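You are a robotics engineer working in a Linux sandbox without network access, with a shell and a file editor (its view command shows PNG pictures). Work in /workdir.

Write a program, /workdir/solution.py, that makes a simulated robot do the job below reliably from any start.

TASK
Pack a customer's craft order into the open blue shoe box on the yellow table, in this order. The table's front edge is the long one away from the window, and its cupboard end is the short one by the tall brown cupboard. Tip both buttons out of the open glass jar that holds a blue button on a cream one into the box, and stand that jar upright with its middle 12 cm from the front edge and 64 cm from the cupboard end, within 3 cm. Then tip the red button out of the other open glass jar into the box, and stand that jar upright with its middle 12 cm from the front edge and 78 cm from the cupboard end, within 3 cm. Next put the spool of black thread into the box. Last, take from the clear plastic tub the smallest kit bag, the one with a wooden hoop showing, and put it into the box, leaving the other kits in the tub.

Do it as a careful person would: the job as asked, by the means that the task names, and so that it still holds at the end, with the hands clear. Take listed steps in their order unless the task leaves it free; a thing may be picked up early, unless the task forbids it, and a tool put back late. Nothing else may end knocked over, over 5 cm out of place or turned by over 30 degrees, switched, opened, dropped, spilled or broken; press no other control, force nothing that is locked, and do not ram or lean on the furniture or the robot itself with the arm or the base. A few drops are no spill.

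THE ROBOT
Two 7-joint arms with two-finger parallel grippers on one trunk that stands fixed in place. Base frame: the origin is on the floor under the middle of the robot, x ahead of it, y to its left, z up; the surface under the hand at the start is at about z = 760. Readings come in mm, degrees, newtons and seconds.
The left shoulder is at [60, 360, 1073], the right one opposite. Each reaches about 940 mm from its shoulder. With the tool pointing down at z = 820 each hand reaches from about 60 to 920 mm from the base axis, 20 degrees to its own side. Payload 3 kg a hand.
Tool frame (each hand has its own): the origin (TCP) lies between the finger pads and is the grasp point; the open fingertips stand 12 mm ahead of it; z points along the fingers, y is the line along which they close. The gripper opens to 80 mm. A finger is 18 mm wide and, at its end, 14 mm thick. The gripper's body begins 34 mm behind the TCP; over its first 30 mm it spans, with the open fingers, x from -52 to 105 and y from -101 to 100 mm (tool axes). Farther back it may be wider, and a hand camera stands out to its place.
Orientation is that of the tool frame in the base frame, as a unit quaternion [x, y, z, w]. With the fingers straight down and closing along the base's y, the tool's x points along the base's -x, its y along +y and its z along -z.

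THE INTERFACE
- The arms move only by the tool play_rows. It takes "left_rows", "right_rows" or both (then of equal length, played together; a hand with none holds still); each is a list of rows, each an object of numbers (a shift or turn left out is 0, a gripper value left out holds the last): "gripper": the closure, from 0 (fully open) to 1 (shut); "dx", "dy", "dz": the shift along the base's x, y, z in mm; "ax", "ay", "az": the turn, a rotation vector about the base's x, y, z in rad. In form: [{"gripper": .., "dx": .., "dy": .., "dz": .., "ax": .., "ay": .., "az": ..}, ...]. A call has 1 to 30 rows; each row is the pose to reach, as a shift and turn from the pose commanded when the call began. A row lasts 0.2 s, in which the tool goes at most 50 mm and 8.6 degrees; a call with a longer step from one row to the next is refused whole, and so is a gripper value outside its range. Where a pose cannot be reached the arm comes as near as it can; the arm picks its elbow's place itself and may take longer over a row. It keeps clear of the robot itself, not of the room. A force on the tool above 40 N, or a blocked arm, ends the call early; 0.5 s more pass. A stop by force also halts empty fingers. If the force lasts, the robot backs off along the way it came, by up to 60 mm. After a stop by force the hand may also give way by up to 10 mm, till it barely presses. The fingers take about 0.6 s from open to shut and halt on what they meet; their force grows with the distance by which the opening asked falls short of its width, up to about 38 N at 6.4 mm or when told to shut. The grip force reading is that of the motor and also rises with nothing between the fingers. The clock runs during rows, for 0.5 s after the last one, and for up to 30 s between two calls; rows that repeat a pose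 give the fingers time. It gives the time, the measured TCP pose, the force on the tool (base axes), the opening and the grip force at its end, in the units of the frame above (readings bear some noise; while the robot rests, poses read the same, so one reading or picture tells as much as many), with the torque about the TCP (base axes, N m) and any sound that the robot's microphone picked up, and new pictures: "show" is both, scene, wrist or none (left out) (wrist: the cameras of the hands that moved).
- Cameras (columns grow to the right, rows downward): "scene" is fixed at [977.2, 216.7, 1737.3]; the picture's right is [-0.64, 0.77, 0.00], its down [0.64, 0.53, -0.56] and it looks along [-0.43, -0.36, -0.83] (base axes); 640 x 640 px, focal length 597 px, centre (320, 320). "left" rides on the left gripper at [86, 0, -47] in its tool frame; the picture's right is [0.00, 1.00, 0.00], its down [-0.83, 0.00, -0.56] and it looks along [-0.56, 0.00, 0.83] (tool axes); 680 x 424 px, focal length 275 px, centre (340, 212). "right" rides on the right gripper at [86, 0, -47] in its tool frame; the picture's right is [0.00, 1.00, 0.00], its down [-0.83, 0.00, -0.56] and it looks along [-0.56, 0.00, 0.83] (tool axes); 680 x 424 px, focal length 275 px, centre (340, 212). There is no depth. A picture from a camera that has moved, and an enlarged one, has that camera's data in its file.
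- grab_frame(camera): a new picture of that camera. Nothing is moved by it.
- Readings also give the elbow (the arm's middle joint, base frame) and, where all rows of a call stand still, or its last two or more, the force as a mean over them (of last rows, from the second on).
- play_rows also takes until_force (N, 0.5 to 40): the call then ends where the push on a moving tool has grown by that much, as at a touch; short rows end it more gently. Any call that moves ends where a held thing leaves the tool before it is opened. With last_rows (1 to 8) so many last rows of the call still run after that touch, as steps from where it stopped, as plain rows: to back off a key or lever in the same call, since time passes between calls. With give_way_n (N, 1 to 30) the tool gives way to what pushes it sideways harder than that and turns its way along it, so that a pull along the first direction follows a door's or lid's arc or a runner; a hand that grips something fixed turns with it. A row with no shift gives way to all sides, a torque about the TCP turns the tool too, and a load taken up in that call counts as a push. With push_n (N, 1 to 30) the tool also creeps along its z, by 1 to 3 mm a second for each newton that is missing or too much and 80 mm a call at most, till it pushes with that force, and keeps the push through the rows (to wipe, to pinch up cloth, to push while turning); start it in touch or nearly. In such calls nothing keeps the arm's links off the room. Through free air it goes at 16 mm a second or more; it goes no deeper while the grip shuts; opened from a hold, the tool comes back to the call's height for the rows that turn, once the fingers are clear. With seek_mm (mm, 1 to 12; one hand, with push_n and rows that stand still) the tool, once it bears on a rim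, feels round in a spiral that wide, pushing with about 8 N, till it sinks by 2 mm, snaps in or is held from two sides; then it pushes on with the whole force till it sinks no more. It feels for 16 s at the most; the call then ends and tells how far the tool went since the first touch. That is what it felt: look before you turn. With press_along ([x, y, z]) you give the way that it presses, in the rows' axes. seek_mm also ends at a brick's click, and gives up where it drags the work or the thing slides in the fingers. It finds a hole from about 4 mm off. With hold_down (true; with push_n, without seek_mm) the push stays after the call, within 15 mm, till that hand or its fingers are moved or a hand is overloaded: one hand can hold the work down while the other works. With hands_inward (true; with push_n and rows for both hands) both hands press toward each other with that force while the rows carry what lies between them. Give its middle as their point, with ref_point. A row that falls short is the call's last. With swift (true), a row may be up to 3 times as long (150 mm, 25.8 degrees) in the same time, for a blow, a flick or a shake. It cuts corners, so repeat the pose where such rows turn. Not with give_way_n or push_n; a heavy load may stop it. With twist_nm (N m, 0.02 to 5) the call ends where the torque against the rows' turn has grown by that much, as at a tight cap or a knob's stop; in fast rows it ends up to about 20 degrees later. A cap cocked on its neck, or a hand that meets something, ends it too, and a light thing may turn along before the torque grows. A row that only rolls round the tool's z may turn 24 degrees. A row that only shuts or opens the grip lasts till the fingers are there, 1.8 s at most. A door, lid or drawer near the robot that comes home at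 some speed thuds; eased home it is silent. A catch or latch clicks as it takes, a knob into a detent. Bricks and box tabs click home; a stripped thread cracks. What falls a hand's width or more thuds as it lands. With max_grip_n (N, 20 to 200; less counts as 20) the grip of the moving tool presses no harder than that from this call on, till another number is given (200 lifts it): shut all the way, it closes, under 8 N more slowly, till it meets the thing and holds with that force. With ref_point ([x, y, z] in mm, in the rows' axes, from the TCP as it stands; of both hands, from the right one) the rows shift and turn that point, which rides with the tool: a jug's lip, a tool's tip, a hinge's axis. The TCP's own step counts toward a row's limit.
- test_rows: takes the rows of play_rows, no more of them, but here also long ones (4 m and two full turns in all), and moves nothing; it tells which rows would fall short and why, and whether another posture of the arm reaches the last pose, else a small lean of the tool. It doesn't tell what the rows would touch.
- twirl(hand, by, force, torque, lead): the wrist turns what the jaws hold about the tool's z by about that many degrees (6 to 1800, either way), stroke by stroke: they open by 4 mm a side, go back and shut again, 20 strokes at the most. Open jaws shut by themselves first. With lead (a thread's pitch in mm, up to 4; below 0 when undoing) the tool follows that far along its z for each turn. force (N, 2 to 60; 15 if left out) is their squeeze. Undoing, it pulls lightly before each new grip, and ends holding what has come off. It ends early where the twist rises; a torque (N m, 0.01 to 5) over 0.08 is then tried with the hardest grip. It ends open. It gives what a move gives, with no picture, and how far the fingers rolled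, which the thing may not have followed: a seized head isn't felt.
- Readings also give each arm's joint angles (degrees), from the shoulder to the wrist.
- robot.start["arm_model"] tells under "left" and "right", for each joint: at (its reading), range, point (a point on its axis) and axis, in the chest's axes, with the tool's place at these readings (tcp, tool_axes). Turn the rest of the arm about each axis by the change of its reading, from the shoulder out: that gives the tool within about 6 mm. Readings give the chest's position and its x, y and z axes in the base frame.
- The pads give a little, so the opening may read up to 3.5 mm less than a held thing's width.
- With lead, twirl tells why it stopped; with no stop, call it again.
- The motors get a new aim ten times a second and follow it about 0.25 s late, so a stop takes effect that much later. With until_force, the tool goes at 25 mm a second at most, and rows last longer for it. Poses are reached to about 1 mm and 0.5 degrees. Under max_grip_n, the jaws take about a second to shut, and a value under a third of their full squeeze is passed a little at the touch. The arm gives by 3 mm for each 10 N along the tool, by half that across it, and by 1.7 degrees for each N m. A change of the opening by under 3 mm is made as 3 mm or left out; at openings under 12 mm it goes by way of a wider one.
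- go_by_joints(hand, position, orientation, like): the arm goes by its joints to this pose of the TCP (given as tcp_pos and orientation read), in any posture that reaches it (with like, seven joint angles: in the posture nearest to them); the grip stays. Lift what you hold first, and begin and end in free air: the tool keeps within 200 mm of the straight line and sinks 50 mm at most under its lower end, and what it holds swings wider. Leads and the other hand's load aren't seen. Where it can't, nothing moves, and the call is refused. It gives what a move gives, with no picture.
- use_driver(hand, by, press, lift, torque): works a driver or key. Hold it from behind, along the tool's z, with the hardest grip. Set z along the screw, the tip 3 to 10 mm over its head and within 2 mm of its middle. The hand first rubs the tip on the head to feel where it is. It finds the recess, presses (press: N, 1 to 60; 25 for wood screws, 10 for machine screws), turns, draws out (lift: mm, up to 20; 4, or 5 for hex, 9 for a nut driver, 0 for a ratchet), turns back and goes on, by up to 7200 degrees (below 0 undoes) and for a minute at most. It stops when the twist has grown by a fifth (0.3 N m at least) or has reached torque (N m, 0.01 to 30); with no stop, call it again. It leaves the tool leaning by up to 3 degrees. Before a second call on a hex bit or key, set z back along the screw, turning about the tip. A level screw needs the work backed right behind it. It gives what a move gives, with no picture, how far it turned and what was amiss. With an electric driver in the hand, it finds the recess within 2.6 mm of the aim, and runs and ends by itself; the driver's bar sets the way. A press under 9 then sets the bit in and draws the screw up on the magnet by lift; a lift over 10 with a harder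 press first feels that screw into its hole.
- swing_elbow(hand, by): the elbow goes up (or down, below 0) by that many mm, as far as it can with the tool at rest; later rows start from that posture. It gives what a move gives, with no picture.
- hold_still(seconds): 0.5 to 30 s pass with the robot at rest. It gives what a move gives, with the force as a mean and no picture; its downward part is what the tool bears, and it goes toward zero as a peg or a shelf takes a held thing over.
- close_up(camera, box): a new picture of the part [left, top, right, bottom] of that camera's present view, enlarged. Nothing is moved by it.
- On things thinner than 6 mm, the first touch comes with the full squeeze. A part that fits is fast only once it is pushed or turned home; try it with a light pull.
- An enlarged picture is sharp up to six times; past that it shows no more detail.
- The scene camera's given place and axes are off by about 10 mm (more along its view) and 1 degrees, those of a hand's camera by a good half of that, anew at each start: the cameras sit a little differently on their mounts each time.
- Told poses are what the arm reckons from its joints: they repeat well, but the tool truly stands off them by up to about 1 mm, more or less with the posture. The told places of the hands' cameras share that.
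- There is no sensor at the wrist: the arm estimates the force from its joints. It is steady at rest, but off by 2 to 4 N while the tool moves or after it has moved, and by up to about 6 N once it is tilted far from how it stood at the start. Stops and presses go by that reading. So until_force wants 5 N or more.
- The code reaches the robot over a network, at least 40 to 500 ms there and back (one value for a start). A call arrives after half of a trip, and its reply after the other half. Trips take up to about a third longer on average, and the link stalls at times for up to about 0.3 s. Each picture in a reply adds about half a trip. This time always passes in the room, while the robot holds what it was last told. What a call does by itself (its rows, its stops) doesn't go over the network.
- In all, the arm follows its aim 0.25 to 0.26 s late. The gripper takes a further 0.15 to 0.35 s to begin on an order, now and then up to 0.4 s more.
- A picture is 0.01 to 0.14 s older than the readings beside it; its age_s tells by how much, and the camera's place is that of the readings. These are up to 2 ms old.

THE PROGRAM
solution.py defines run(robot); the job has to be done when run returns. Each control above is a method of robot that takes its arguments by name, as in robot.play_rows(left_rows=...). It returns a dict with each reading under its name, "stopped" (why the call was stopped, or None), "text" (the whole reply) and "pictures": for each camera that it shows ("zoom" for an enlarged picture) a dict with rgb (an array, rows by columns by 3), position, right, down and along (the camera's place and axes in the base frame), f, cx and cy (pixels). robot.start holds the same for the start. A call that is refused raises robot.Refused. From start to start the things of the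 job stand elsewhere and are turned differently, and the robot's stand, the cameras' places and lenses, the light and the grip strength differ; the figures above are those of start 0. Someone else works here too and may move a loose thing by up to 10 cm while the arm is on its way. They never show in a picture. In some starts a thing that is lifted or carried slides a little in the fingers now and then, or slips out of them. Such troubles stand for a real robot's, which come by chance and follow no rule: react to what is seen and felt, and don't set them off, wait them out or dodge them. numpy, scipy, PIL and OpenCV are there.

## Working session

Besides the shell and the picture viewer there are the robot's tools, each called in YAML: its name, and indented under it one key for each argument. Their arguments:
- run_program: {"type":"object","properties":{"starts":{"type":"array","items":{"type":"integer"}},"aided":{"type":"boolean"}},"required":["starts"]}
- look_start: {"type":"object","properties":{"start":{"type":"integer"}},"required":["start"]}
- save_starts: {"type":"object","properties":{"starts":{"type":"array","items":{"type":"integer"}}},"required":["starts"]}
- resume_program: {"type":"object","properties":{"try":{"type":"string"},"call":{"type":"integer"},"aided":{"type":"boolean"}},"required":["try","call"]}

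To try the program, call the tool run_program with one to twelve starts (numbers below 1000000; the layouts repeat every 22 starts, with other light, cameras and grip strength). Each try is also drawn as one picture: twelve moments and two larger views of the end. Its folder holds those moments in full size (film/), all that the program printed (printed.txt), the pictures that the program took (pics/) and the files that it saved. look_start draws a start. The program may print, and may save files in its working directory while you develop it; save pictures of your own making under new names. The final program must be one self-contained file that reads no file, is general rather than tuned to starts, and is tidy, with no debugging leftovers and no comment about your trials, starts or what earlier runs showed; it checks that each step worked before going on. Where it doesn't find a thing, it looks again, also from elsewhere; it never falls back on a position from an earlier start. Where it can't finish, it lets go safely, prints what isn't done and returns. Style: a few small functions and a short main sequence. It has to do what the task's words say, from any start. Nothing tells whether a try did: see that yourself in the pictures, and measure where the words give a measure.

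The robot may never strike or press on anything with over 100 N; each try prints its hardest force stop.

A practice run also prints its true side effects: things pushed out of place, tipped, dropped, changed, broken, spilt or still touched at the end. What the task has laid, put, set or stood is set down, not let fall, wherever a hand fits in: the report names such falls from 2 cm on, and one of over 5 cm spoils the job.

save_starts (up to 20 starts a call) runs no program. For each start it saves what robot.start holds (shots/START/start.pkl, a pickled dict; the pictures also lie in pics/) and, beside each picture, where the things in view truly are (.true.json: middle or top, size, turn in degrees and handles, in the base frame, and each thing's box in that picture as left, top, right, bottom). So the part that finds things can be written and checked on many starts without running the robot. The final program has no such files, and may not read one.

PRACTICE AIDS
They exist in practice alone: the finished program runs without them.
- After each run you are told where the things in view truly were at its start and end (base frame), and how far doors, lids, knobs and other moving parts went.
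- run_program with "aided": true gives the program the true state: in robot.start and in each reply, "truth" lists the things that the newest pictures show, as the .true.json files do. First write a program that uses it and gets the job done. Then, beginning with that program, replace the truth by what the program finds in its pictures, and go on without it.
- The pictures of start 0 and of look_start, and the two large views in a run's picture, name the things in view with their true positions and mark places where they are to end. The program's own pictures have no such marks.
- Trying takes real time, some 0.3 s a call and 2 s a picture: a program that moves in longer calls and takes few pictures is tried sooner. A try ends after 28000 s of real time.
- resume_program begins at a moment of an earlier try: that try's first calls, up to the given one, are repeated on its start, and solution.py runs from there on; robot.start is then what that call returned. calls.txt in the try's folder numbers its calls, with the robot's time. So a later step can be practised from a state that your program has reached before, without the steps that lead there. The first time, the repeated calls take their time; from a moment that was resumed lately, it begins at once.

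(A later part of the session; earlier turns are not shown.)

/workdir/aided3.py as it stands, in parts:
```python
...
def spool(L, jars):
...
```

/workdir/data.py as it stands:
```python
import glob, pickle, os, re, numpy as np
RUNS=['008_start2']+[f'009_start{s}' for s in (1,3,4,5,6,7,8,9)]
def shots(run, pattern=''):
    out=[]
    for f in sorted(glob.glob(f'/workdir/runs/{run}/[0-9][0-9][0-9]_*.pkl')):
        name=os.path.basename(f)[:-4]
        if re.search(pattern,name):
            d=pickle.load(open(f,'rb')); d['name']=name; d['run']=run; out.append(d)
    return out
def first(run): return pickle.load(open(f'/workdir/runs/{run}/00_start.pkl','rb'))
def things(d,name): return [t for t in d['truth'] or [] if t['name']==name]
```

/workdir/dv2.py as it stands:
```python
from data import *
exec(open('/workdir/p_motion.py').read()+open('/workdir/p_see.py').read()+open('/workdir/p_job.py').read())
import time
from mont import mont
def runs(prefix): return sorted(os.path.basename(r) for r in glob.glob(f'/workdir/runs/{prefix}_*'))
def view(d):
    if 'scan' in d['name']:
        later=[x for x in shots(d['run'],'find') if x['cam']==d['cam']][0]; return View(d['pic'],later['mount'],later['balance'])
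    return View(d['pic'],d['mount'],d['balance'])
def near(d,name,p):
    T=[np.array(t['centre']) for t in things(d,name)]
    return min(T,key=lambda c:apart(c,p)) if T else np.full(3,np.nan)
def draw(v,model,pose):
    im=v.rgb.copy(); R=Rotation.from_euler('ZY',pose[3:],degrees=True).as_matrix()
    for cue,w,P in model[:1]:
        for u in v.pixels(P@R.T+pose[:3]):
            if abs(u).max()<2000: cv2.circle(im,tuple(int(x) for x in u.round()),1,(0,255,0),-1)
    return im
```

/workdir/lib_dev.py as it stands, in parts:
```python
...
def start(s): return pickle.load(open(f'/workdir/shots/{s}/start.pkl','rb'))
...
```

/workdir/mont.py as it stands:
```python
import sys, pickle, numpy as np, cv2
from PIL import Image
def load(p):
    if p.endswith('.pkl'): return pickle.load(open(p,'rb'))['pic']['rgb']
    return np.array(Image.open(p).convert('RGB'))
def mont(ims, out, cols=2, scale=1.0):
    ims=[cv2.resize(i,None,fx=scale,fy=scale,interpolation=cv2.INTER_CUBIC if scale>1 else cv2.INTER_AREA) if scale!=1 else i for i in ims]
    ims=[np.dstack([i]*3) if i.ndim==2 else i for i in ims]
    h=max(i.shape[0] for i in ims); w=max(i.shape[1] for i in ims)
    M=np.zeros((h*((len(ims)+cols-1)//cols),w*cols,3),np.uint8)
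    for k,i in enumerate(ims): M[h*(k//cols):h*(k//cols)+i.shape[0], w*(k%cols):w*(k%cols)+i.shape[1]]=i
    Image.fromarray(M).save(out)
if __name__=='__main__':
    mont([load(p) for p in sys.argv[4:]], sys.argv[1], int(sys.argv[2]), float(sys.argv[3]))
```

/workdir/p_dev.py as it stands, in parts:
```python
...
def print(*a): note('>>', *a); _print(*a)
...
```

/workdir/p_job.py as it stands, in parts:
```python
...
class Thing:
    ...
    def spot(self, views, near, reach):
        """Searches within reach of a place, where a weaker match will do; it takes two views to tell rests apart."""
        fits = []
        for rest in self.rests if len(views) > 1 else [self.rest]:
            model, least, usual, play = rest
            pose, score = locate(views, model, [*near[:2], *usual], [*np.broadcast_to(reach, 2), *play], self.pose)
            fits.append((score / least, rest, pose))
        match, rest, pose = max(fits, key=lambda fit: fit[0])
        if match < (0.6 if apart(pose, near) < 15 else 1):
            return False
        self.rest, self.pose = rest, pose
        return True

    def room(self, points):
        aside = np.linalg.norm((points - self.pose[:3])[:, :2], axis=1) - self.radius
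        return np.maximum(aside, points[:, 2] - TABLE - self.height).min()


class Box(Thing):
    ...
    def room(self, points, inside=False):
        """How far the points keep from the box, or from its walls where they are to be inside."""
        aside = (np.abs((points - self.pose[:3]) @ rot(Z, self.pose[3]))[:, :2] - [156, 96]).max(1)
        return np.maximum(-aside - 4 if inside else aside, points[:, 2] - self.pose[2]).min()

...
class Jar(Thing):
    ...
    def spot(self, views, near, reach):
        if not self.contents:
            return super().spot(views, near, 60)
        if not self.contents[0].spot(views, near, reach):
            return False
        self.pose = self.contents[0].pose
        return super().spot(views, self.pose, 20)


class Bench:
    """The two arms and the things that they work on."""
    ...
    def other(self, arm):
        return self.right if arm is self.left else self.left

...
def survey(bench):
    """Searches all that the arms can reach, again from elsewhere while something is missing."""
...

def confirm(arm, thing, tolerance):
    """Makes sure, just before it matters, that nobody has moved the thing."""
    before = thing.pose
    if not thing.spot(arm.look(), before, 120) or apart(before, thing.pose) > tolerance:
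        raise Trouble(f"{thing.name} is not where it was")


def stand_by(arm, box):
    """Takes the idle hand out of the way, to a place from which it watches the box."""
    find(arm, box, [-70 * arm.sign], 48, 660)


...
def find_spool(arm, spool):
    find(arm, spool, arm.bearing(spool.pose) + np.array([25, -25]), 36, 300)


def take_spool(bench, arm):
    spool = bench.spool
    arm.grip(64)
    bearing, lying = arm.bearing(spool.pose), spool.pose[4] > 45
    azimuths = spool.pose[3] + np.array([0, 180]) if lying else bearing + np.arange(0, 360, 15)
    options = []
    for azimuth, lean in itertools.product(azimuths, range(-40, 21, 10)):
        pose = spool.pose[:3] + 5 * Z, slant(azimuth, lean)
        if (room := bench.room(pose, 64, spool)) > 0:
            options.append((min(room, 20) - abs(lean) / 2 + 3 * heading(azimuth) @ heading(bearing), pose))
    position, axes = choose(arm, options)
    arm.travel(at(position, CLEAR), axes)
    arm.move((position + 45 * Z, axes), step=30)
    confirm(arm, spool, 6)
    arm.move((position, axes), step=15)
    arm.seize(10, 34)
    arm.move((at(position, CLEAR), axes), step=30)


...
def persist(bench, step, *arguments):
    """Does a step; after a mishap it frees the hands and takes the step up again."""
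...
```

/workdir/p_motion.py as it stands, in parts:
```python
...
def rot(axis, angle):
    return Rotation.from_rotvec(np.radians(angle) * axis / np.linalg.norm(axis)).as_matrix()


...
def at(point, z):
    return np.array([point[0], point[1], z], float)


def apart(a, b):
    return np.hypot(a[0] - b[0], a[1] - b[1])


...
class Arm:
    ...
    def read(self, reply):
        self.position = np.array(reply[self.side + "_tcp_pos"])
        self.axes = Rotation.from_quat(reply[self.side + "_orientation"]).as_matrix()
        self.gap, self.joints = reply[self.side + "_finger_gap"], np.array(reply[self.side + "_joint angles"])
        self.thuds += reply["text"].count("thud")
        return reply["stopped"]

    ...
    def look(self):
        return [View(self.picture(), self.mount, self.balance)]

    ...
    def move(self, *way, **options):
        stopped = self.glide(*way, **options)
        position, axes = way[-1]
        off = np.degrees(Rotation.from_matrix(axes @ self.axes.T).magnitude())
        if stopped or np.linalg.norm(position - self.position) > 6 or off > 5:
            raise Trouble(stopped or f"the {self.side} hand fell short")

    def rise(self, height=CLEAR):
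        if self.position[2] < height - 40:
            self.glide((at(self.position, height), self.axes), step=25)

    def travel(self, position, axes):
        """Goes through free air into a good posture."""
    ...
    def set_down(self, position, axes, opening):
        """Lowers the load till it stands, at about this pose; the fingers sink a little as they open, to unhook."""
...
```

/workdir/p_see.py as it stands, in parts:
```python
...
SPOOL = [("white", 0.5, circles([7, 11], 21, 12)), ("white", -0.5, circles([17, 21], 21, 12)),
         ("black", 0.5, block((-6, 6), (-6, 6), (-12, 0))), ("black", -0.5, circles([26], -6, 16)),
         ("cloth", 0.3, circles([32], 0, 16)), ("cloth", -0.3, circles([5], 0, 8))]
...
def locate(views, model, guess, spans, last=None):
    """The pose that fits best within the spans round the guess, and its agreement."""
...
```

View /workdir/runs/030_start0/film.png

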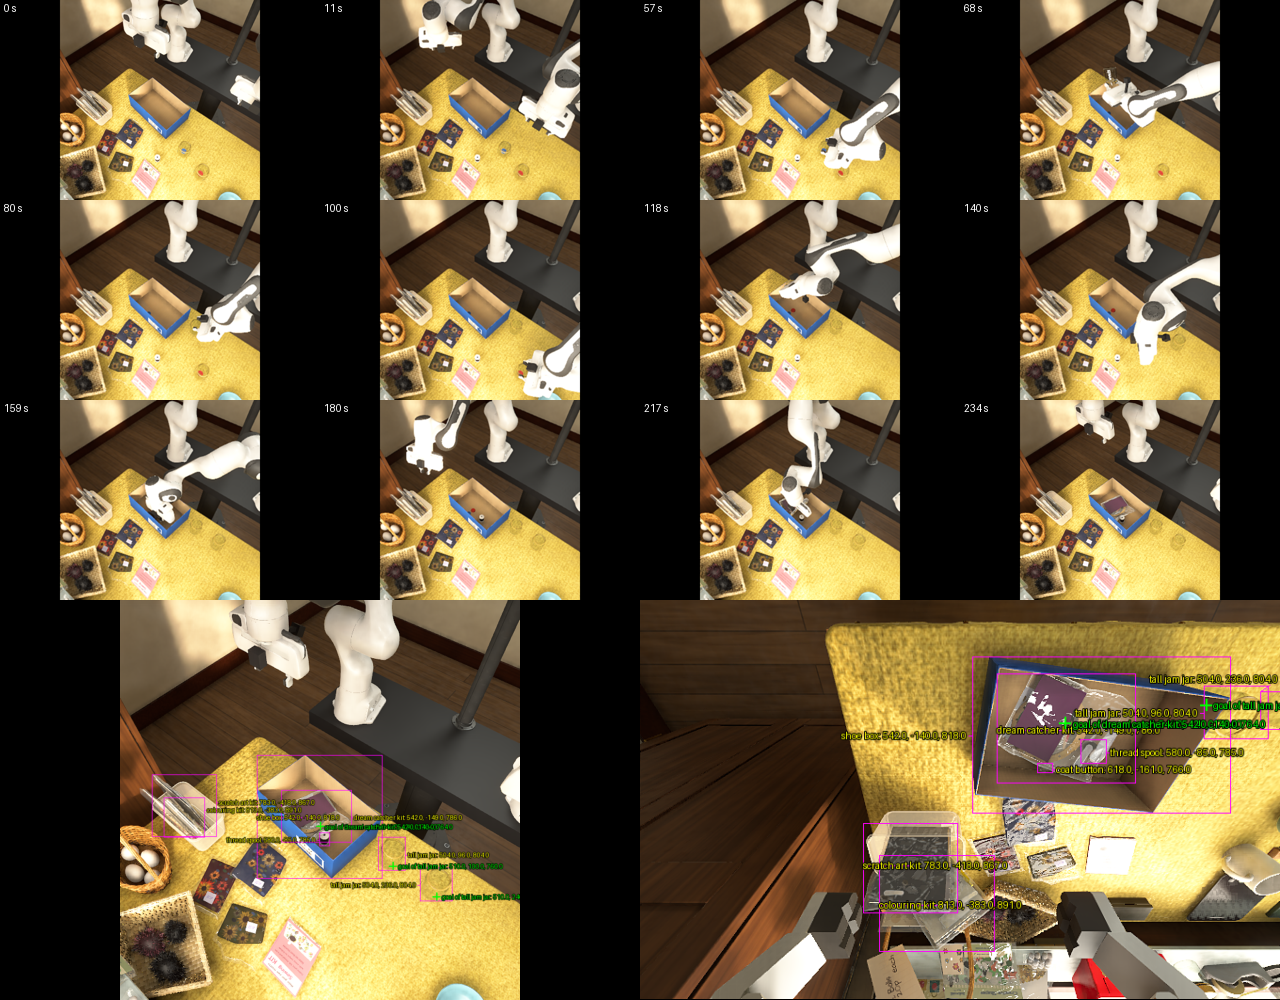

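```bash
cd /workdir && ls e*.py; grep -l -i 'spool' e*.py; for f in $(grep -l -i 'spool' e*.py); do echo "# $f"; cat $f; done | head -40; grep -h -B1 -A3 'left the tool' runs/01*/log.txt runs/02*/log.txt | cut -c1-150 | head -20; grep -h 'gap=0\.\|gap=-' runs/*/log.txt | grep -o 'gap=[^ ]*' | sort | uniq -c
```

```text
e1.py
e10.py
e11.py
e12.py
e2.py
e3.py
e4.py
e5.py
e6.py
e7.py
e8.py
e9.py
e6.py
# e6.py
def run(robot):
    bench = Bench(robot); survey(bench); spool = bench.spool
    R = bench.right
    for az, lean in ((0, 55), (-35, 55), (20, 55), (-20, 35), (-45, 45)):
        R.travel(*view_pose(bench.kit.pose[:3], az, lean, 280)); R.look()
    arm = min(bench.arms, key=lambda arm: apart(arm.linkage.points[0], spool.pose))
    stand_by(bench.other(arm), bench.box)
    for _ in range(3):
        try:
            find(arm, spool, arm.bearing(spool.pose), 38, 300); take_spool(bench, arm); break
        except Trouble as e: print(e); arm.rise()
    p, A = arm.source; p = p + [-30, 20, 0] if arm is bench.right else at(bench.mark(150, 800), p[2])
    G = A @ rot(Y, 45)
    arm.move((at(p, 950), G)); arm.set_down(p, G, 70); arm.rise(); robot.hold_still(seconds=2)
    for swing, d in ((0, 300), (-25, 450), (-25, 300), (25, 300), (60, 300), (-70, 300)):
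        try: arm.travel(*view_pose(at(p, 775), arm.bearing(p) + swing, 38, d)); arm.look()
        except Trouble as e: print(e)
#26 take_jar-seize play l t=60.8 p=[600,222,842] Fz=-0.5 gap=55.4/23.6 q=[3,24,1,127,83,45,-141] 
#27 empty_jar-take_jar play l t=62.3 p=[600,222,945] Fz=-0.5 gap=0.0/16.9 q=[4,10,0,130,74,48,-128] stopped in row 4 (left hand): the held thing left 
>> Mishap: stopped in row 4 (left hand): the held thing left the tool; the commanded pose is now the measured one
#28 run play l t=63.8 p=[600,222,944] Fz=-1.2 gap=40.0/0.0 q=[4,10,0,130,74,48,-128] 
#29 rise play l t=64.8 p=[600,221,985] Fz=-2.2 gap=40.0/0.0 q=[4,5,0,131,70,49,-122] 
#30 stand_by-find go_b r t=65.7 p=[356,-412,1292] Fz=0.8 gap=80.1/0.0 q=[4,-46,-13,126,3,95,-75] 
--
#26 seize2-shot look left kit[736,-309,859]
#27 seize2-seize play r t=69.9 p=[738,-308,919] Fz=-1.1 gap=2.2/0.1 q=[4,26,0,114,-6,17,-79] stopped in row 1 (right hand): the held thing left the to
#28 seize2-shot look left kit[745,-306,861]
#29 run-take_kit play r t=72.5 p=[750,-308,1085] Fz=-1.3 gap=1.5/39.7 q=[1,25,3,80,-1,73,-83] 
#30 run-shot look left kit[745,-309,1027]
      1 gap=0.0/16.9
      1 gap=0.8/38.0
```

```bash
cd /workdir && grep -B2 -A2 'gap=0.8/38' runs/*/log.txt | cut -c1-170; cat > e13.py <<'EOF'
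def run(robot):
    bench = Bench(robot); survey(bench); spool = bench.spool
    try:
        persist(bench, empty_jar, bench.jars[0], 125, 675)
        persist(bench, empty_jar, bench.jars[0], 120, 640)
        arm = min(bench.arms, key=lambda arm: apart(arm.linkage.points[0], spool.pose))
        stand_by(bench.other(arm), bench.box)
        for _ in range(3):
            try:
                find_spool(arm, spool); take_spool(bench, arm); break
            except Trouble as e: print(e); arm.rise()
        p, A = arm.source
        k = int(abs(robot.start['left_tcp_pos'][0] * 10)) % 3
        G = rot(Z, (k - 1) * 30) @ A @ rot(Y, 45)
        if arm is bench.right: p = p + [-30, 20, 0]
        arm.travel(at(p, 950), G); arm.set_down(p, G, 70); arm.rise(); robot.hold_still(seconds=2)
        print('LYING')
        persist(bench, pack_spool)
    except Trouble as e: print('FAILED', e)
EOF
cat p_motion.py p_see.py p_job.py e13.py p_dev.py > solution.py
```

```text
runs/023_start0/log.txt-#25 run-take_kit play r t=62.8 p=[739,-407,919] Fz=0.3 gap=50.0/0.1 q=[-7,26,3,114,0,17,-93] 
runs/023_start0/log.txt-#26 seize2-shot look left kit[738,-408,859]
runs/023_start0/log.txt:#27 seize2-seize play r t=64.2 p=[739,-408,919] Fz=1.1 gap=0.8/38.0 q=[-7,26,3,114,0,17,-93] 
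runs/023_start0/log.txt-#28 seize2-shot look left kit[744,-408,861]
runs/023_start0/log.txt-#29 run-take_kit play r t=66.6 p=[755,-408,1085] Fz=-1.6 gap=1.0/38.2 q=[-7,26,4,79,-1,73,-92] 
```

run_program:
  starts: [22,26,29,36,38]
  aided: true

```text
start 22: the program ran to its end; ended at 144 s after 98 calls; force stops 0; side effects: none; picture: runs/031_start22/film.png
truly, at the start (base frame, mm): tall jam jar middle [650.0, 120.0, 804.0], turned -90.0 degrees; shoe box middle [542.0, -140.0, 818.0], turned 83.0 degrees; coat button middle [650.0, 120.0, 771.0], turned -90.0 degrees; yellow table top [550.0, 320.0, 760.0], turned -90.0 degrees; tall jam jar middle [690.0, 250.0, 804.0], turned -90.0 degrees; coat button middle [690.0, 250.0, 766.0], turned -90.0 degrees; thread spool middle [771.0, 38.0, 781.0], turned -11.0 degrees; stock shoe box top [542.0, -140.0, 764.0], turned 83.0 degrees; dream catcher kit middle [759.0, -414.0, 860.0], turned -90.0 degrees; colouring kit middle [813.0, -384.0, 891.0], turned -91.0 degrees
truly, at the end (base frame, mm): tall jam jar middle [586.0, 95.0, 804.0], turned -88.0 degrees; shoe box middle [542.0, -140.0, 818.0], turned 83.0 degrees; coat button middle [569.0, -176.0, 766.0], turned -51.0 degrees; coat button middle [603.0, -282.0, 766.0], turned 127.0 degrees; yellow table top [550.0, 320.0, 760.0], turned -90.0 degrees; tall jam jar middle [690.0, 250.0, 804.0], turned -90.0 degrees; coat button middle [690.0, 250.0, 766.0], turned -90.0 degrees; thread spool middle [771.0, 38.0, 781.0], turned -11.0 degrees; stock shoe box top [542.0, -140.0, 764.0], turned 83.0 degrees; dream catcher kit middle [759.0, -414.0, 860.0], turned -90.0 degrees
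Mishap: the fingers did not get a proper hold
Mishap: the first jar is not to be seen
Mishap: the first jar is not to be seen
Mishap: the first jar is not to be seen
Mishap: the first jar is not to be seen
FAILED

start 26: the program crashed; ended at 184 s after 100 calls; force stops 0; side effects: none; picture: runs/031_start26/film.png
truly, at the start (base frame, mm): tall jam jar middle [650.0, 220.0, 804.0], turned -90.0 degrees; shoe box middle [525.0, -42.0, 818.0], turned 92.0 degrees; coat button middle [650.0, 220.0, 771.0], turned -90.0 degrees; yellow table top [550.0, 420.0, 760.0], turned -90.0 degrees; tall jam jar middle [690.0, 350.0, 804.0], turned -90.0 degrees; coat button middle [690.0, 350.0, 766.0], turned -90.0 degrees; thread spool middle [696.0, 72.0, 781.0], turned -128.0 degrees; stock shoe box top [525.0, -42.0, 764.0], turned 92.0 degrees; dream catcher kit middle [759.0, -314.0, 860.0], turned -90.0 degrees
truly, at the end (base frame, mm): tall jam jar middle [505.0, 197.0, 804.0], turned -90.0 degrees; shoe box middle [525.0, -42.0, 818.0], turned 92.0 degrees; coat button middle [542.0, -83.0, 766.0], turned -32.0 degrees; coat button middle [567.0, 102.0, 777.0], turned -80.0 degrees; yellow table top [550.0, 420.0, 760.0], turned -90.0 degrees; tall jam jar middle [690.0, 350.0, 804.0], turned -90.0 degrees; coat button middle [690.0, 350.0, 766.0], turned -90.0 degrees; thread spool middle [651.0, 107.0, 781.0], turned -130.0 degrees; stock shoe box top [525.0, -42.0, 764.0], turned 92.0 degrees; dream catcher kit middle [759.0, -314.0, 860.0], turned -90.0 degrees; navy fabric pack middle [763.0, -68.0, 773.0], turned -85.0 degrees; pink sewing kit middle [877.0, 154.0, 764.0], turned -90.0 degrees; olive fabric pack middle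 [915.0, 16.0, 766.0], turned -68.0 degrees; red fabric pack middle [875.0, -135.0, 766.0], turned -72.0 degrees; colouring kit middle [813.0, -284.0, 891.0], turned -91.0 degrees
truly, parts that move: left stock cupboard door turns from 0 (shut) to 92 (open) degrees: 0 at the start, 0 to 0 on the way, 0 at the end; kitchen scale tare button slides from 0 (shut) to 2 (open) mm: -0 at the start, -0 to -0 on the way, -0 at the end
the spool is not where it was
the spool is not where it was
the spool is not where it was
Traceback (most recent call last):
  File "solution.py", line 808, in run
    _run(Spy(robot))
    ~~~~^^^^^^^^^^^^
  File "solution.py", line 748, in run
    p, A = arm.source
    ^^^^
TypeError: cannot unpack non-iterable NoneType object

start 29: the program ran to its end; ended at 132 s after 70 calls; force stops 0; side effects: spool is still touched; picture: runs/031_start29/film.png
truly, at the start (base frame, mm): tall jam jar middle [600.0, 220.0, 804.0], turned -90.0 degrees; shoe box middle [490.0, -38.0, 818.0], turned 92.0 degrees; coat button middle [600.0, 220.0, 771.0], turned -90.0 degrees; yellow table top [500.0, 420.0, 760.0], turned -90.0 degrees; tall jam jar middle [640.0, 350.0, 804.0], turned -90.0 degrees; coat button middle [640.0, 350.0, 766.0], turned -90.0 degrees; thread spool middle [687.0, 171.0, 781.0], turned 102.0 degrees; stock shoe box top [490.0, -38.0, 764.0], turned 92.0 degrees; dream catcher kit middle [709.0, -314.0, 860.0], turned -90.0 degrees; colouring kit middle [763.0, -284.0, 891.0], turned -91.0 degrees
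truly, at the end (base frame, mm): tall jam jar middle [457.0, 198.0, 804.0], turned -90.0 degrees; shoe box middle [490.0, -38.0, 818.0], turned 92.0 degrees; coat button middle [552.0, -149.0, 766.0], turned 178.0 degrees; coat button middle [468.0, -2.0, 766.0], turned 67.0 degrees; yellow table top [500.0, 420.0, 760.0], turned -90.0 degrees; tall jam jar middle [640.0, 350.0, 804.0], turned -90.0 degrees; coat button middle [640.0, 350.0, 766.0], turned -90.0 degrees; thread spool middle [687.0, 173.0, 977.0], turned 101.0 degrees; stock shoe box top [490.0, -38.0, 764.0], turned 92.0 degrees; dream catcher kit middle [709.0, -314.0, 860.0], turned -90.0 degrees; pink sewing kit middle [827.0, 154.0, 764.0], turned -90.0 degrees; navy fabric pack middle [713.0, -68.0, 773.0], turned -85.0 degrees; olive fabric pack middle [865.0, 16.0, 766.0], turned -68.0 degrees; bead mug middle [820.0, 460.0, 807.0], turned -90.0 degrees; red fabric pack middle [825.0, -135.0, 766.0], turned -72.0 degrees; button tin lid middle [1032.0, 255.0, 788.0], turned to -0.0 degrees (shut 0.0, open 110.0)
truly, parts that move: left stock cupboard door turns from 0 (shut) to 92 (open) degrees: 0 at the start, 0 to 0 on the way, 0 at the end; button tin lid turns from 0 (shut) to 110 (open) degrees: -0 at the start, -0 to -0 on the way, -0 at the end
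FAILED the left hand cannot reach there

start 36: the program ran to its end; ended at 162 s after 73 calls; force stops 0; side effects: spool is still touched; stock shoe box is still touched; picture: runs/031_start36/film.png
truly, at the start (base frame, mm): tall jam jar middle [650.0, 220.0, 804.0], turned -90.0 degrees; shoe box middle [530.0, -80.0, 818.0], turned -90.0 degrees; coat button middle [650.0, 220.0, 771.0], turned -90.0 degrees; yellow table top [550.0, 420.0, 760.0], turned -90.0 degrees; tall jam jar middle [690.0, 350.0, 804.0], turned -90.0 degrees; coat button middle [690.0, 350.0, 766.0], turned -90.0 degrees; thread spool middle [711.0, 78.0, 781.0], turned -134.0 degrees; stock shoe box top [530.0, -80.0, 764.0], turned -90.0 degrees; dream catcher kit middle [759.0, -314.0, 860.0], turned -90.0 degrees
truly, at the end (base frame, mm): tall jam jar middle [506.0, 199.0, 804.0], turned -90.0 degrees; shoe box middle [529.0, -80.0, 818.0], turned -90.0 degrees; coat button middle [596.0, -162.0, 766.0], turned -58.0 degrees; coat button middle [533.0, -56.0, 766.0], turned -91.0 degrees; yellow table top [550.0, 420.0, 760.0], turned -90.0 degrees; tall jam jar middle [690.0, 350.0, 804.0], turned -90.0 degrees; coat button middle [690.0, 350.0, 766.0], turned -90.0 degrees; thread spool middle [713.0, 82.0, 821.0], turned -131.0 degrees; stock shoe box top [529.0, -80.0, 764.0], turned -90.0 degrees; dream catcher kit middle [759.0, -314.0, 860.0], turned -90.0 degrees; yarn scrap middle [825.0, 47.0, 761.0], turned -90.0 degrees; navy fabric pack middle [763.0, -68.0, 773.0], turned -85.0 degrees; pink sewing kit middle [877.0, 154.0, 764.0], turned -90.0 degrees; olive fabric pack middle [915.0, 17.0, 766.0], turned -68.0 degrees; red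 fabric pack middle [875.0, -135.0, 766.0], turned -72.0 degrees; small feather pompom middle [1022.0, -109.0, 782.0], turned -90.0 degrees
truly, parts that move: left stock cupboard door turns from 0 (shut) to 92 (open) degrees: 0 at the start, 0 to 0 on the way, 0 at the end
FAILED something lies in the way

start 38: the program ran to its end; ended at 189 s after 89 calls; force stops 0; side effects: spool is still touched; stock shoe box is still touched; picture: runs/031_start38/film.png
truly, at the start (base frame, mm): tall jam jar middle [650.0, 170.0, 804.0], turned -90.0 degrees; shoe box middle [530.0, -130.0, 818.0], turned -90.0 degrees; coat button middle [650.0, 170.0, 771.0], turned -90.0 degrees; yellow table top [550.0, 370.0, 760.0], turned -90.0 degrees; tall jam jar middle [690.0, 300.0, 804.0], turned -90.0 degrees; coat button middle [690.0, 300.0, 766.0], turned -90.0 degrees; thread spool middle [703.0, 10.0, 781.0], turned 47.0 degrees; stock shoe box top [530.0, -130.0, 764.0], turned -90.0 degrees; dream catcher kit middle [759.0, -364.0, 860.0], turned -90.0 degrees; colouring kit middle [813.0, -334.0, 891.0], turned -91.0 degrees
truly, at the end (base frame, mm): tall jam jar middle [505.0, 148.0, 804.0], turned -89.0 degrees; shoe box middle [517.0, -136.0, 818.0], turned -86.0 degrees; coat button middle [484.0, -131.0, 766.0], turned -151.0 degrees; coat button middle [559.0, -169.0, 766.0], turned -14.0 degrees; yellow table top [550.0, 370.0, 760.0], turned -90.0 degrees; tall jam jar middle [690.0, 300.0, 804.0], turned -90.0 degrees; coat button middle [690.0, 300.0, 766.0], turned -90.0 degrees; thread spool middle [705.0, 12.0, 822.0], turned 57.0 degrees; stock shoe box top [517.0, -136.0, 764.0], turned -86.0 degrees;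 dream catcher kit middle [759.0, -364.0, 860.0], turned -90.0 degrees; navy fabric pack middle [763.0, -118.0, 773.0], turned -85.0 degrees; pink sewing kit middle [877.0, 104.0, 764.0], turned -90.0 degrees; olive fabric pack middle [915.0, -34.0, 766.0], turned -68.0 degrees; red fabric pack middle [875.0, -185.0, 766.0], turned -72.0 degrees; small feather pompom middle [1022.0, -160.0, 782.0], turned -90.0 degrees; colouring kit middle [813.0, -334.0, 891.0], turned -91.0 degrees
FAILED something lies in the way
```

```bash
cd /workdir && sed -n '/find_spool/,$p' runs/031_start26/log.txt | sed 's/ q=\[[^]]*\]//' | cut -c1-130; echo; grep -n '' runs/031_start22/log.txt | sed -n '/stand_jar-find look/,$p' | sed 's/ q=\[[^]]*\]//' | cut -c1-130 | grep -v go_b | head -42
```

```text
#60 find_spool-find go_b l t=121.3 p=[607,70,979] Fz=1.3 gap=79.8/0.1 
#61 find_spool-find look left
#62 find_spool-find go_b l t=123.8 p=[639,139,980] Fz=-0.8 gap=79.8/0.0 
#63 find_spool-find look left
    SPOT the spool [697,71,781,0,0] s=1.04 err=[1,-1]
    SPOT the spool [684,83,774,136,90] s=0.64 err=[-12,11]
#64 run-take_spool play l t=125.8 p=[638,138,980] Fz=-0.4 gap=63.6/0.0 
#65 run-take_spool go_b l t=129.3 p=[697,71,985] Fz=1.6 gap=63.6/0.0 
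#66 run-take_spool play l t=131.1 p=[697,70,831] Fz=1.0 gap=63.6/0.1 
#67 take_spool-confirm look left spool[651,107,781]
    SPOT the spool [794,-13,781,0,0] s=0.69 err=[143,-120]
>> the spool is not where it was
#68 run-rise play l t=133.5 p=[697,71,985] Fz=-0.1 gap=63.6/0.1 
#69 find_spool-find go_b l t=138.2 p=[608,70,980] Fz=-0.5 gap=63.6/0.0 
#70 find_spool-find look left
#71 find_spool-find go_b l t=140.7 p=[639,139,979] Fz=-0.7 gap=63.6/0.1 
#72 find_spool-find look left
    SPOT the spool [779,-12,781,0,0] s=0.41 err=[83,-84]
    SPOT the spool [769,-13,774,143,90] s=0.54 err=[73,-85]
#73 find_spool-find go_b l t=143.1 p=[535,144,1100] Fz=0.8 gap=63.6/0.1 
#74 find_spool-find look left
#75 find_spool-find go_b l t=145.7 p=[649,243,1101] Fz=2.8 gap=63.6/0.1 
#76 find_spool-find look left
    SPOT the spool [651,109,781,0,0] s=0.97 err=[0,2]
    SPOT the spool [769,-17,774,151,90] s=0.58 err=[73,-89]
#77 find_spool-find go_b l t=148.9 p=[569,146,979] Fz=-0.9 gap=63.6/0.1 
#78 find_spool-find look left
#79 find_spool-find go_b l t=151.4 p=[626,195,979] Fz=1.1 gap=63.6/0.0 
#80 find_spool-find look left
    SPOT the spool [649,109,781,0,0] s=1.04 err=[-2,2]
    SPOT the spool [650,113,774,131,90] s=0.69 err=[-1,6]
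#81 run-take_spool go_b l t=155.5 p=[649,108,985] Fz=0.4 gap=63.6/0.1 
#82 run-take_spool play l t=157.5 p=[649,109,831] Fz=0.1 gap=63.6/0.0 
#83 take_spool-confirm look left
    SPOT the spool [672,50,781,0,0] s=0.81 err=[21,-57]
>> the spool is not where it was
#84 run-rise play l t=159.9 p=[650,109,985] Fz=-0.6 gap=63.6/0.1 
#85 find_spool-find go_b l t=162.4 p=[583,52,980] Fz=-0.9 gap=63.6/0.1 
#86 find_spool-find look left
#87 find_spool-find go_b l t=164.9 p=[617,120,979] Fz=0.2 gap=63.6/0.1 
#88 find_spool-find look left
    SPOT the spool [779,-13,781,0,0] s=0.43 err=[83,-85]
    SPOT the spool [768,-16,774,149,90] s=0.56 err=[72,-88]
#89 find_spool-find go_b l t=167.5 p=[514,130,1101] Fz=-0.2 gap=63.6/0.0 
#90 find_spool-find look left
#91 find_spool-find go_b l t=170.0 p=[632,223,1100] Fz=0.3 gap=63.6/0.0 
#92 find_spool-find look left
    SPOT the spool [651,107,781,0,0] s=0.87 err=[0,0]
    SPOT the spool [775,-10,774,150,90] s=0.52 err=[79,-82]
#93 find_spool-find go_b l t=173.2 p=[571,147,979] Fz=-0.1 gap=63.6/0.1 
#94 find_spool-find look left
#95 find_spool-find go_b l t=175.7 p=[631,194,979] Fz=0.8 gap=63.6/0.1 
#96 find_spool-find look left
    SPOT the spool [652,107,781,0,0] s=1.04 err=[1,0]
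    SPOT the spool [647,114,774,105,90] s=0.69 err=[-4,7]
#97 run-take_spool go_b l t=179.7 p=[652,106,985] Fz=0.2 gap=63.6/0.0 
#98 run-take_spool play l t=181.6 p=[653,107,832] Fz=0.9 gap=63.6/0.1 
#99 take_spool-confirm look left
    SPOT the spool [676,47,781,0,0] s=0.86 err=[25,-60]
>> the spool is not where it was
#100 run-rise play l t=184.0 p=[652,108,984] Fz=-0.3 gap=63.6/0.0 

58:#40 stand_jar-find look left jar[510,133,804] button[569,-176,766] button[603,-282,766]t180
59:    SPOT the first jar [510,132,832,0,0] s=1.18 err=[0,-1]
60:    SPOT the blue button [529,123,772,0,0] s=0.23 err=[-161,-127]
61:    SPOT the cream button [529,121,766,0,0] s=0.24 err=[-161,-129]
63:#42 stand_by-find look right
64:    SPOT the box [546,-143,876,82,0] s=0.69 err=[4,-3] dyaw=-0.6
66:#44 take_jar-find look left
67:    SPOT the first jar [510,132,832,0,0] s=1.26 err=[0,-1]
69:#46 empty_jar-take_jar play l t=94.4 p=[498,178,882] Fz=0.3 gap=80.0/0.1 
70:#47 empty_jar-take_jar play l t=95.5 p=[509,134,842] Fz=-0.2 gap=80.0/0.0 
71:#48 take_jar-seize play l t=96.9 p=[509,135,842] Fz=-1.8 gap=0.0/20.1 
72:#49 take_jar-seize play l t=98.2 p=[509,135,842] Fz=-1.9 gap=80.0/0.2 
73:>> Mishap: the fingers did not get a proper hold
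74:#50 rise play l t=100.0 p=[509,135,985] Fz=-1.2 gap=80.0/0.0 
76:#52 stand_by-find look right jar[586,95,804]
77:    SPOT the box [545,-142,876,82,0] s=0.70 err=[3,-2] dyaw=-0.7
79:#54 take_jar-find look left
80:    SPOT the first jar [542,133,832,0,0] s=0.33 err=[-44,38]
82:#56 take_jar-find look left
83:    SPOT the first jar [558,144,832,0,0] s=0.38 err=[-28,49]
85:#58 take_jar-find look left
86:    SPOT the first jar [531,111,832,0,0] s=0.44 err=[-55,16]
88:#60 take_jar-find look left
89:    SPOT the first jar [474,77,832,0,0] s=0.22 err=[-112,-18]
91:#62 take_jar-find look left
92:    SPOT the first jar [483,90,832,0,0] s=0.28 err=[-103,-5]
93:>> Mishap: the first jar is not to be seen
95:#64 stand_by-find look right
96:    SPOT the box [546,-142,876,83,0] s=0.69 err=[4,-2] dyaw=-0.2
98:#66 take_jar-find look left
99:    SPOT the first jar [530,101,832,0,0] s=0.31 err=[-56,6]
101:#68 take_jar-find look left
102:    SPOT the first jar [559,144,832,0,0] s=0.48 err=[-27,49]
104:#70 take_jar-find look left
105:    SPOT the first jar [532,112,832,0,0] s=0.45 err=[-54,17]
107:#72 take_jar-find look left
108:    SPOT the first jar [484,79,832,0,0] s=0.22 err=[-102,-16]
110:#74 take_jar-find look left
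111:    SPOT the first jar [532,119,832,0,0] s=0.29 err=[-54,24]
112:>> Mishap: the first jar is not to be seen
114:#76 stand_by-find look right
115:    SPOT the box [546,-142,876,82,0] s=0.69 err=[4,-2] dyaw=-1.2
```

```bash
cd /workdir && cat > t10.py <<'EOF'
from dv2 import *
ims=[]
for n in ('067','083','070','072'):
    d=shots('031_start26','^'+n)[0]; ims.append(d['pic']['rgb'])
d=shots('031_start26','^083')[0]; v=view(d); print(locate([v],SPOOL,[651,107,781,0,0],[8,8,0,0,0]))
mont(ims,'v/a.png',2,0.9)
EOF
python t10.py; grep -h -A1 'take_spool-confirm' runs/030*/log.txt runs/015*/log.txt | grep SPOT
```

```text
(array([646.32275076, 106.63575678, 781.        ,   0.        ,
         0.        ]), np.float64(0.5249986052513123))
    SPOT the spool [767,39,781,0,0] s=0.95 err=[-4,1]
    SPOT the spool [760,41,781,0,0] s=1.16 err=[-1,-2]
    SPOT the spool [756,154,781,0,0] s=1.11 err=[-2,0]
    SPOT the spool [704,51,781,0,0] s=1.20 err=[5,0]
    SPOT the spool [784,-11,781,0,0] s=1.09 err=[-3,-3]
    SPOT the spool [708,51,781,0,0] s=1.13 err=[-4,1]
    SPOT the spool [699,73,781,0,0] s=1.17 err=[3,1]
    SPOT the spool [684,171,781,0,0] s=1.18 err=[-3,0]
    SPOT the spool [755,155,781,0,0] s=1.09 err=[-3,1]
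    SPOT the spool [796,129,781,0,0] s=1.18 err=[-1,1]
    SPOT the spool [708,51,781,0,0] s=1.12 err=[-4,1]
    SPOT the spool [699,74,781,0,0] s=1.18 err=[3,2]
    SPOT the spool [752,88,781,0,0] s=1.11 err=[-2,2]
    SPOT the spool [684,172,781,0,0] s=1.17 err=[-3,1]
    SPOT the spool [727,148,781,0,0] s=1.21 err=[-3,-1]
    SPOT the spool [798,191,781,0,0] s=1.11 err=[-4,-2]
```

View /workdir/v/a.png

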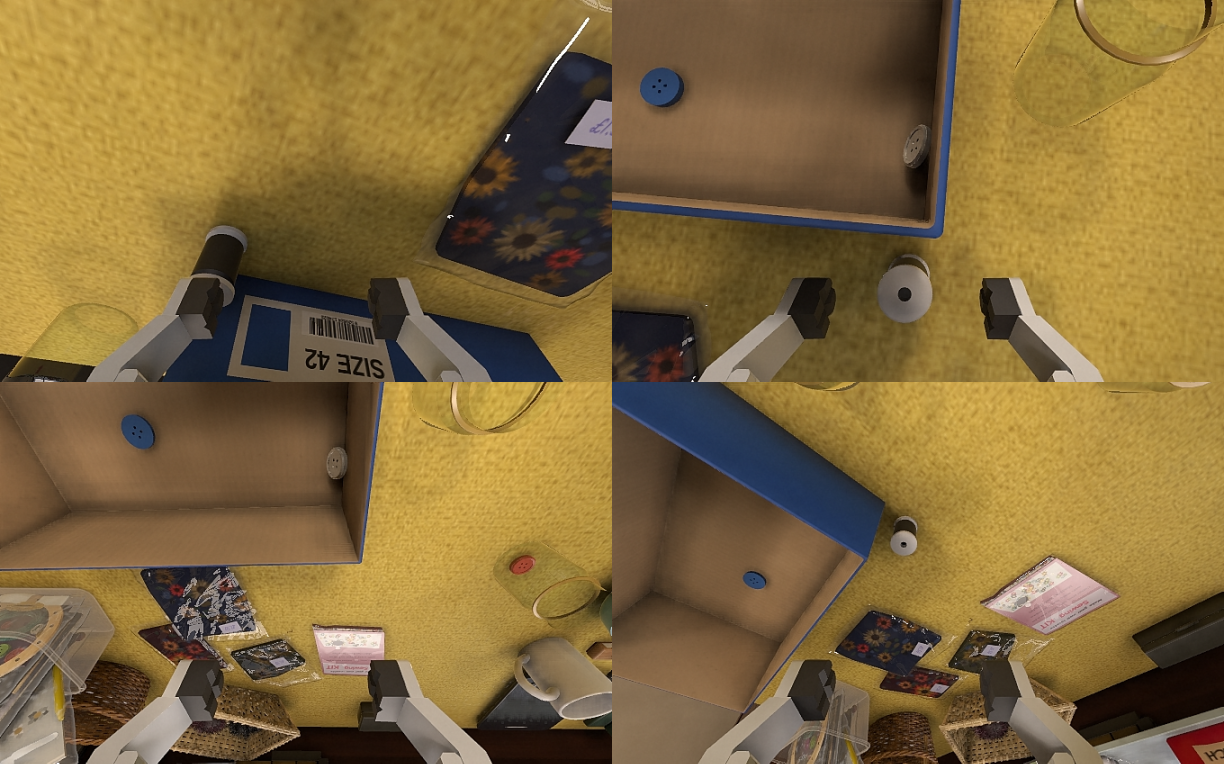

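```bash
cd /workdir && python - <<'EOF'
s=open('p_job.py').read()
s=s.replace("if match < (0.6 if apart","if match < (0.5 if apart")
s=s.replace("return super().spot(views, near, 60)","return super().spot(views, near, 105)")
s=s.replace("def confirm(arm, thing, tolerance):","def confirm(arm, thing, tolerance, reach=120):").replace("thing.spot(arm.look(), before, 120)","thing.spot(arm.look(), before, reach)")
s=s.replace("confirm(arm, spool, 6)","confirm(arm, spool, 7, reach=16)")
open('p_job.py','w').write(s)
EOF
cat > e13.py <<'EOF'
def run(robot):
    bench = Bench(robot); survey(bench); spool = bench.spool
    try:
        arm = min(bench.arms, key=lambda arm: apart(arm.linkage.points[0], spool.pose))
        stand_by(bench.other(arm), bench.box)
        for _ in range(3):
            try:
                find_spool(arm, spool); take_spool(bench, arm); break
            except Trouble as e: print(e); arm.rise()
        p, A = arm.source
        arm.set_down(p, A, 40); p = p + 16 * Z; arm.move((p, A))
        ways = [d for d in (A[:, 1], -A[:, 1])]
        d = max(ways, key=lambda d: bench.room((p + 32 * d, A), 40, spool))
        arm.move((p + 32 * d, A), step=10); arm.rise(); robot.hold_still(seconds=3)
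        print('LYING')
        persist(bench, pack_spool)
    except Trouble as e: print('FAILED', e)
EOF
cat p_motion.py p_see.py p_job.py e13.py p_dev.py > solution.py
```

```text
(no output)
```

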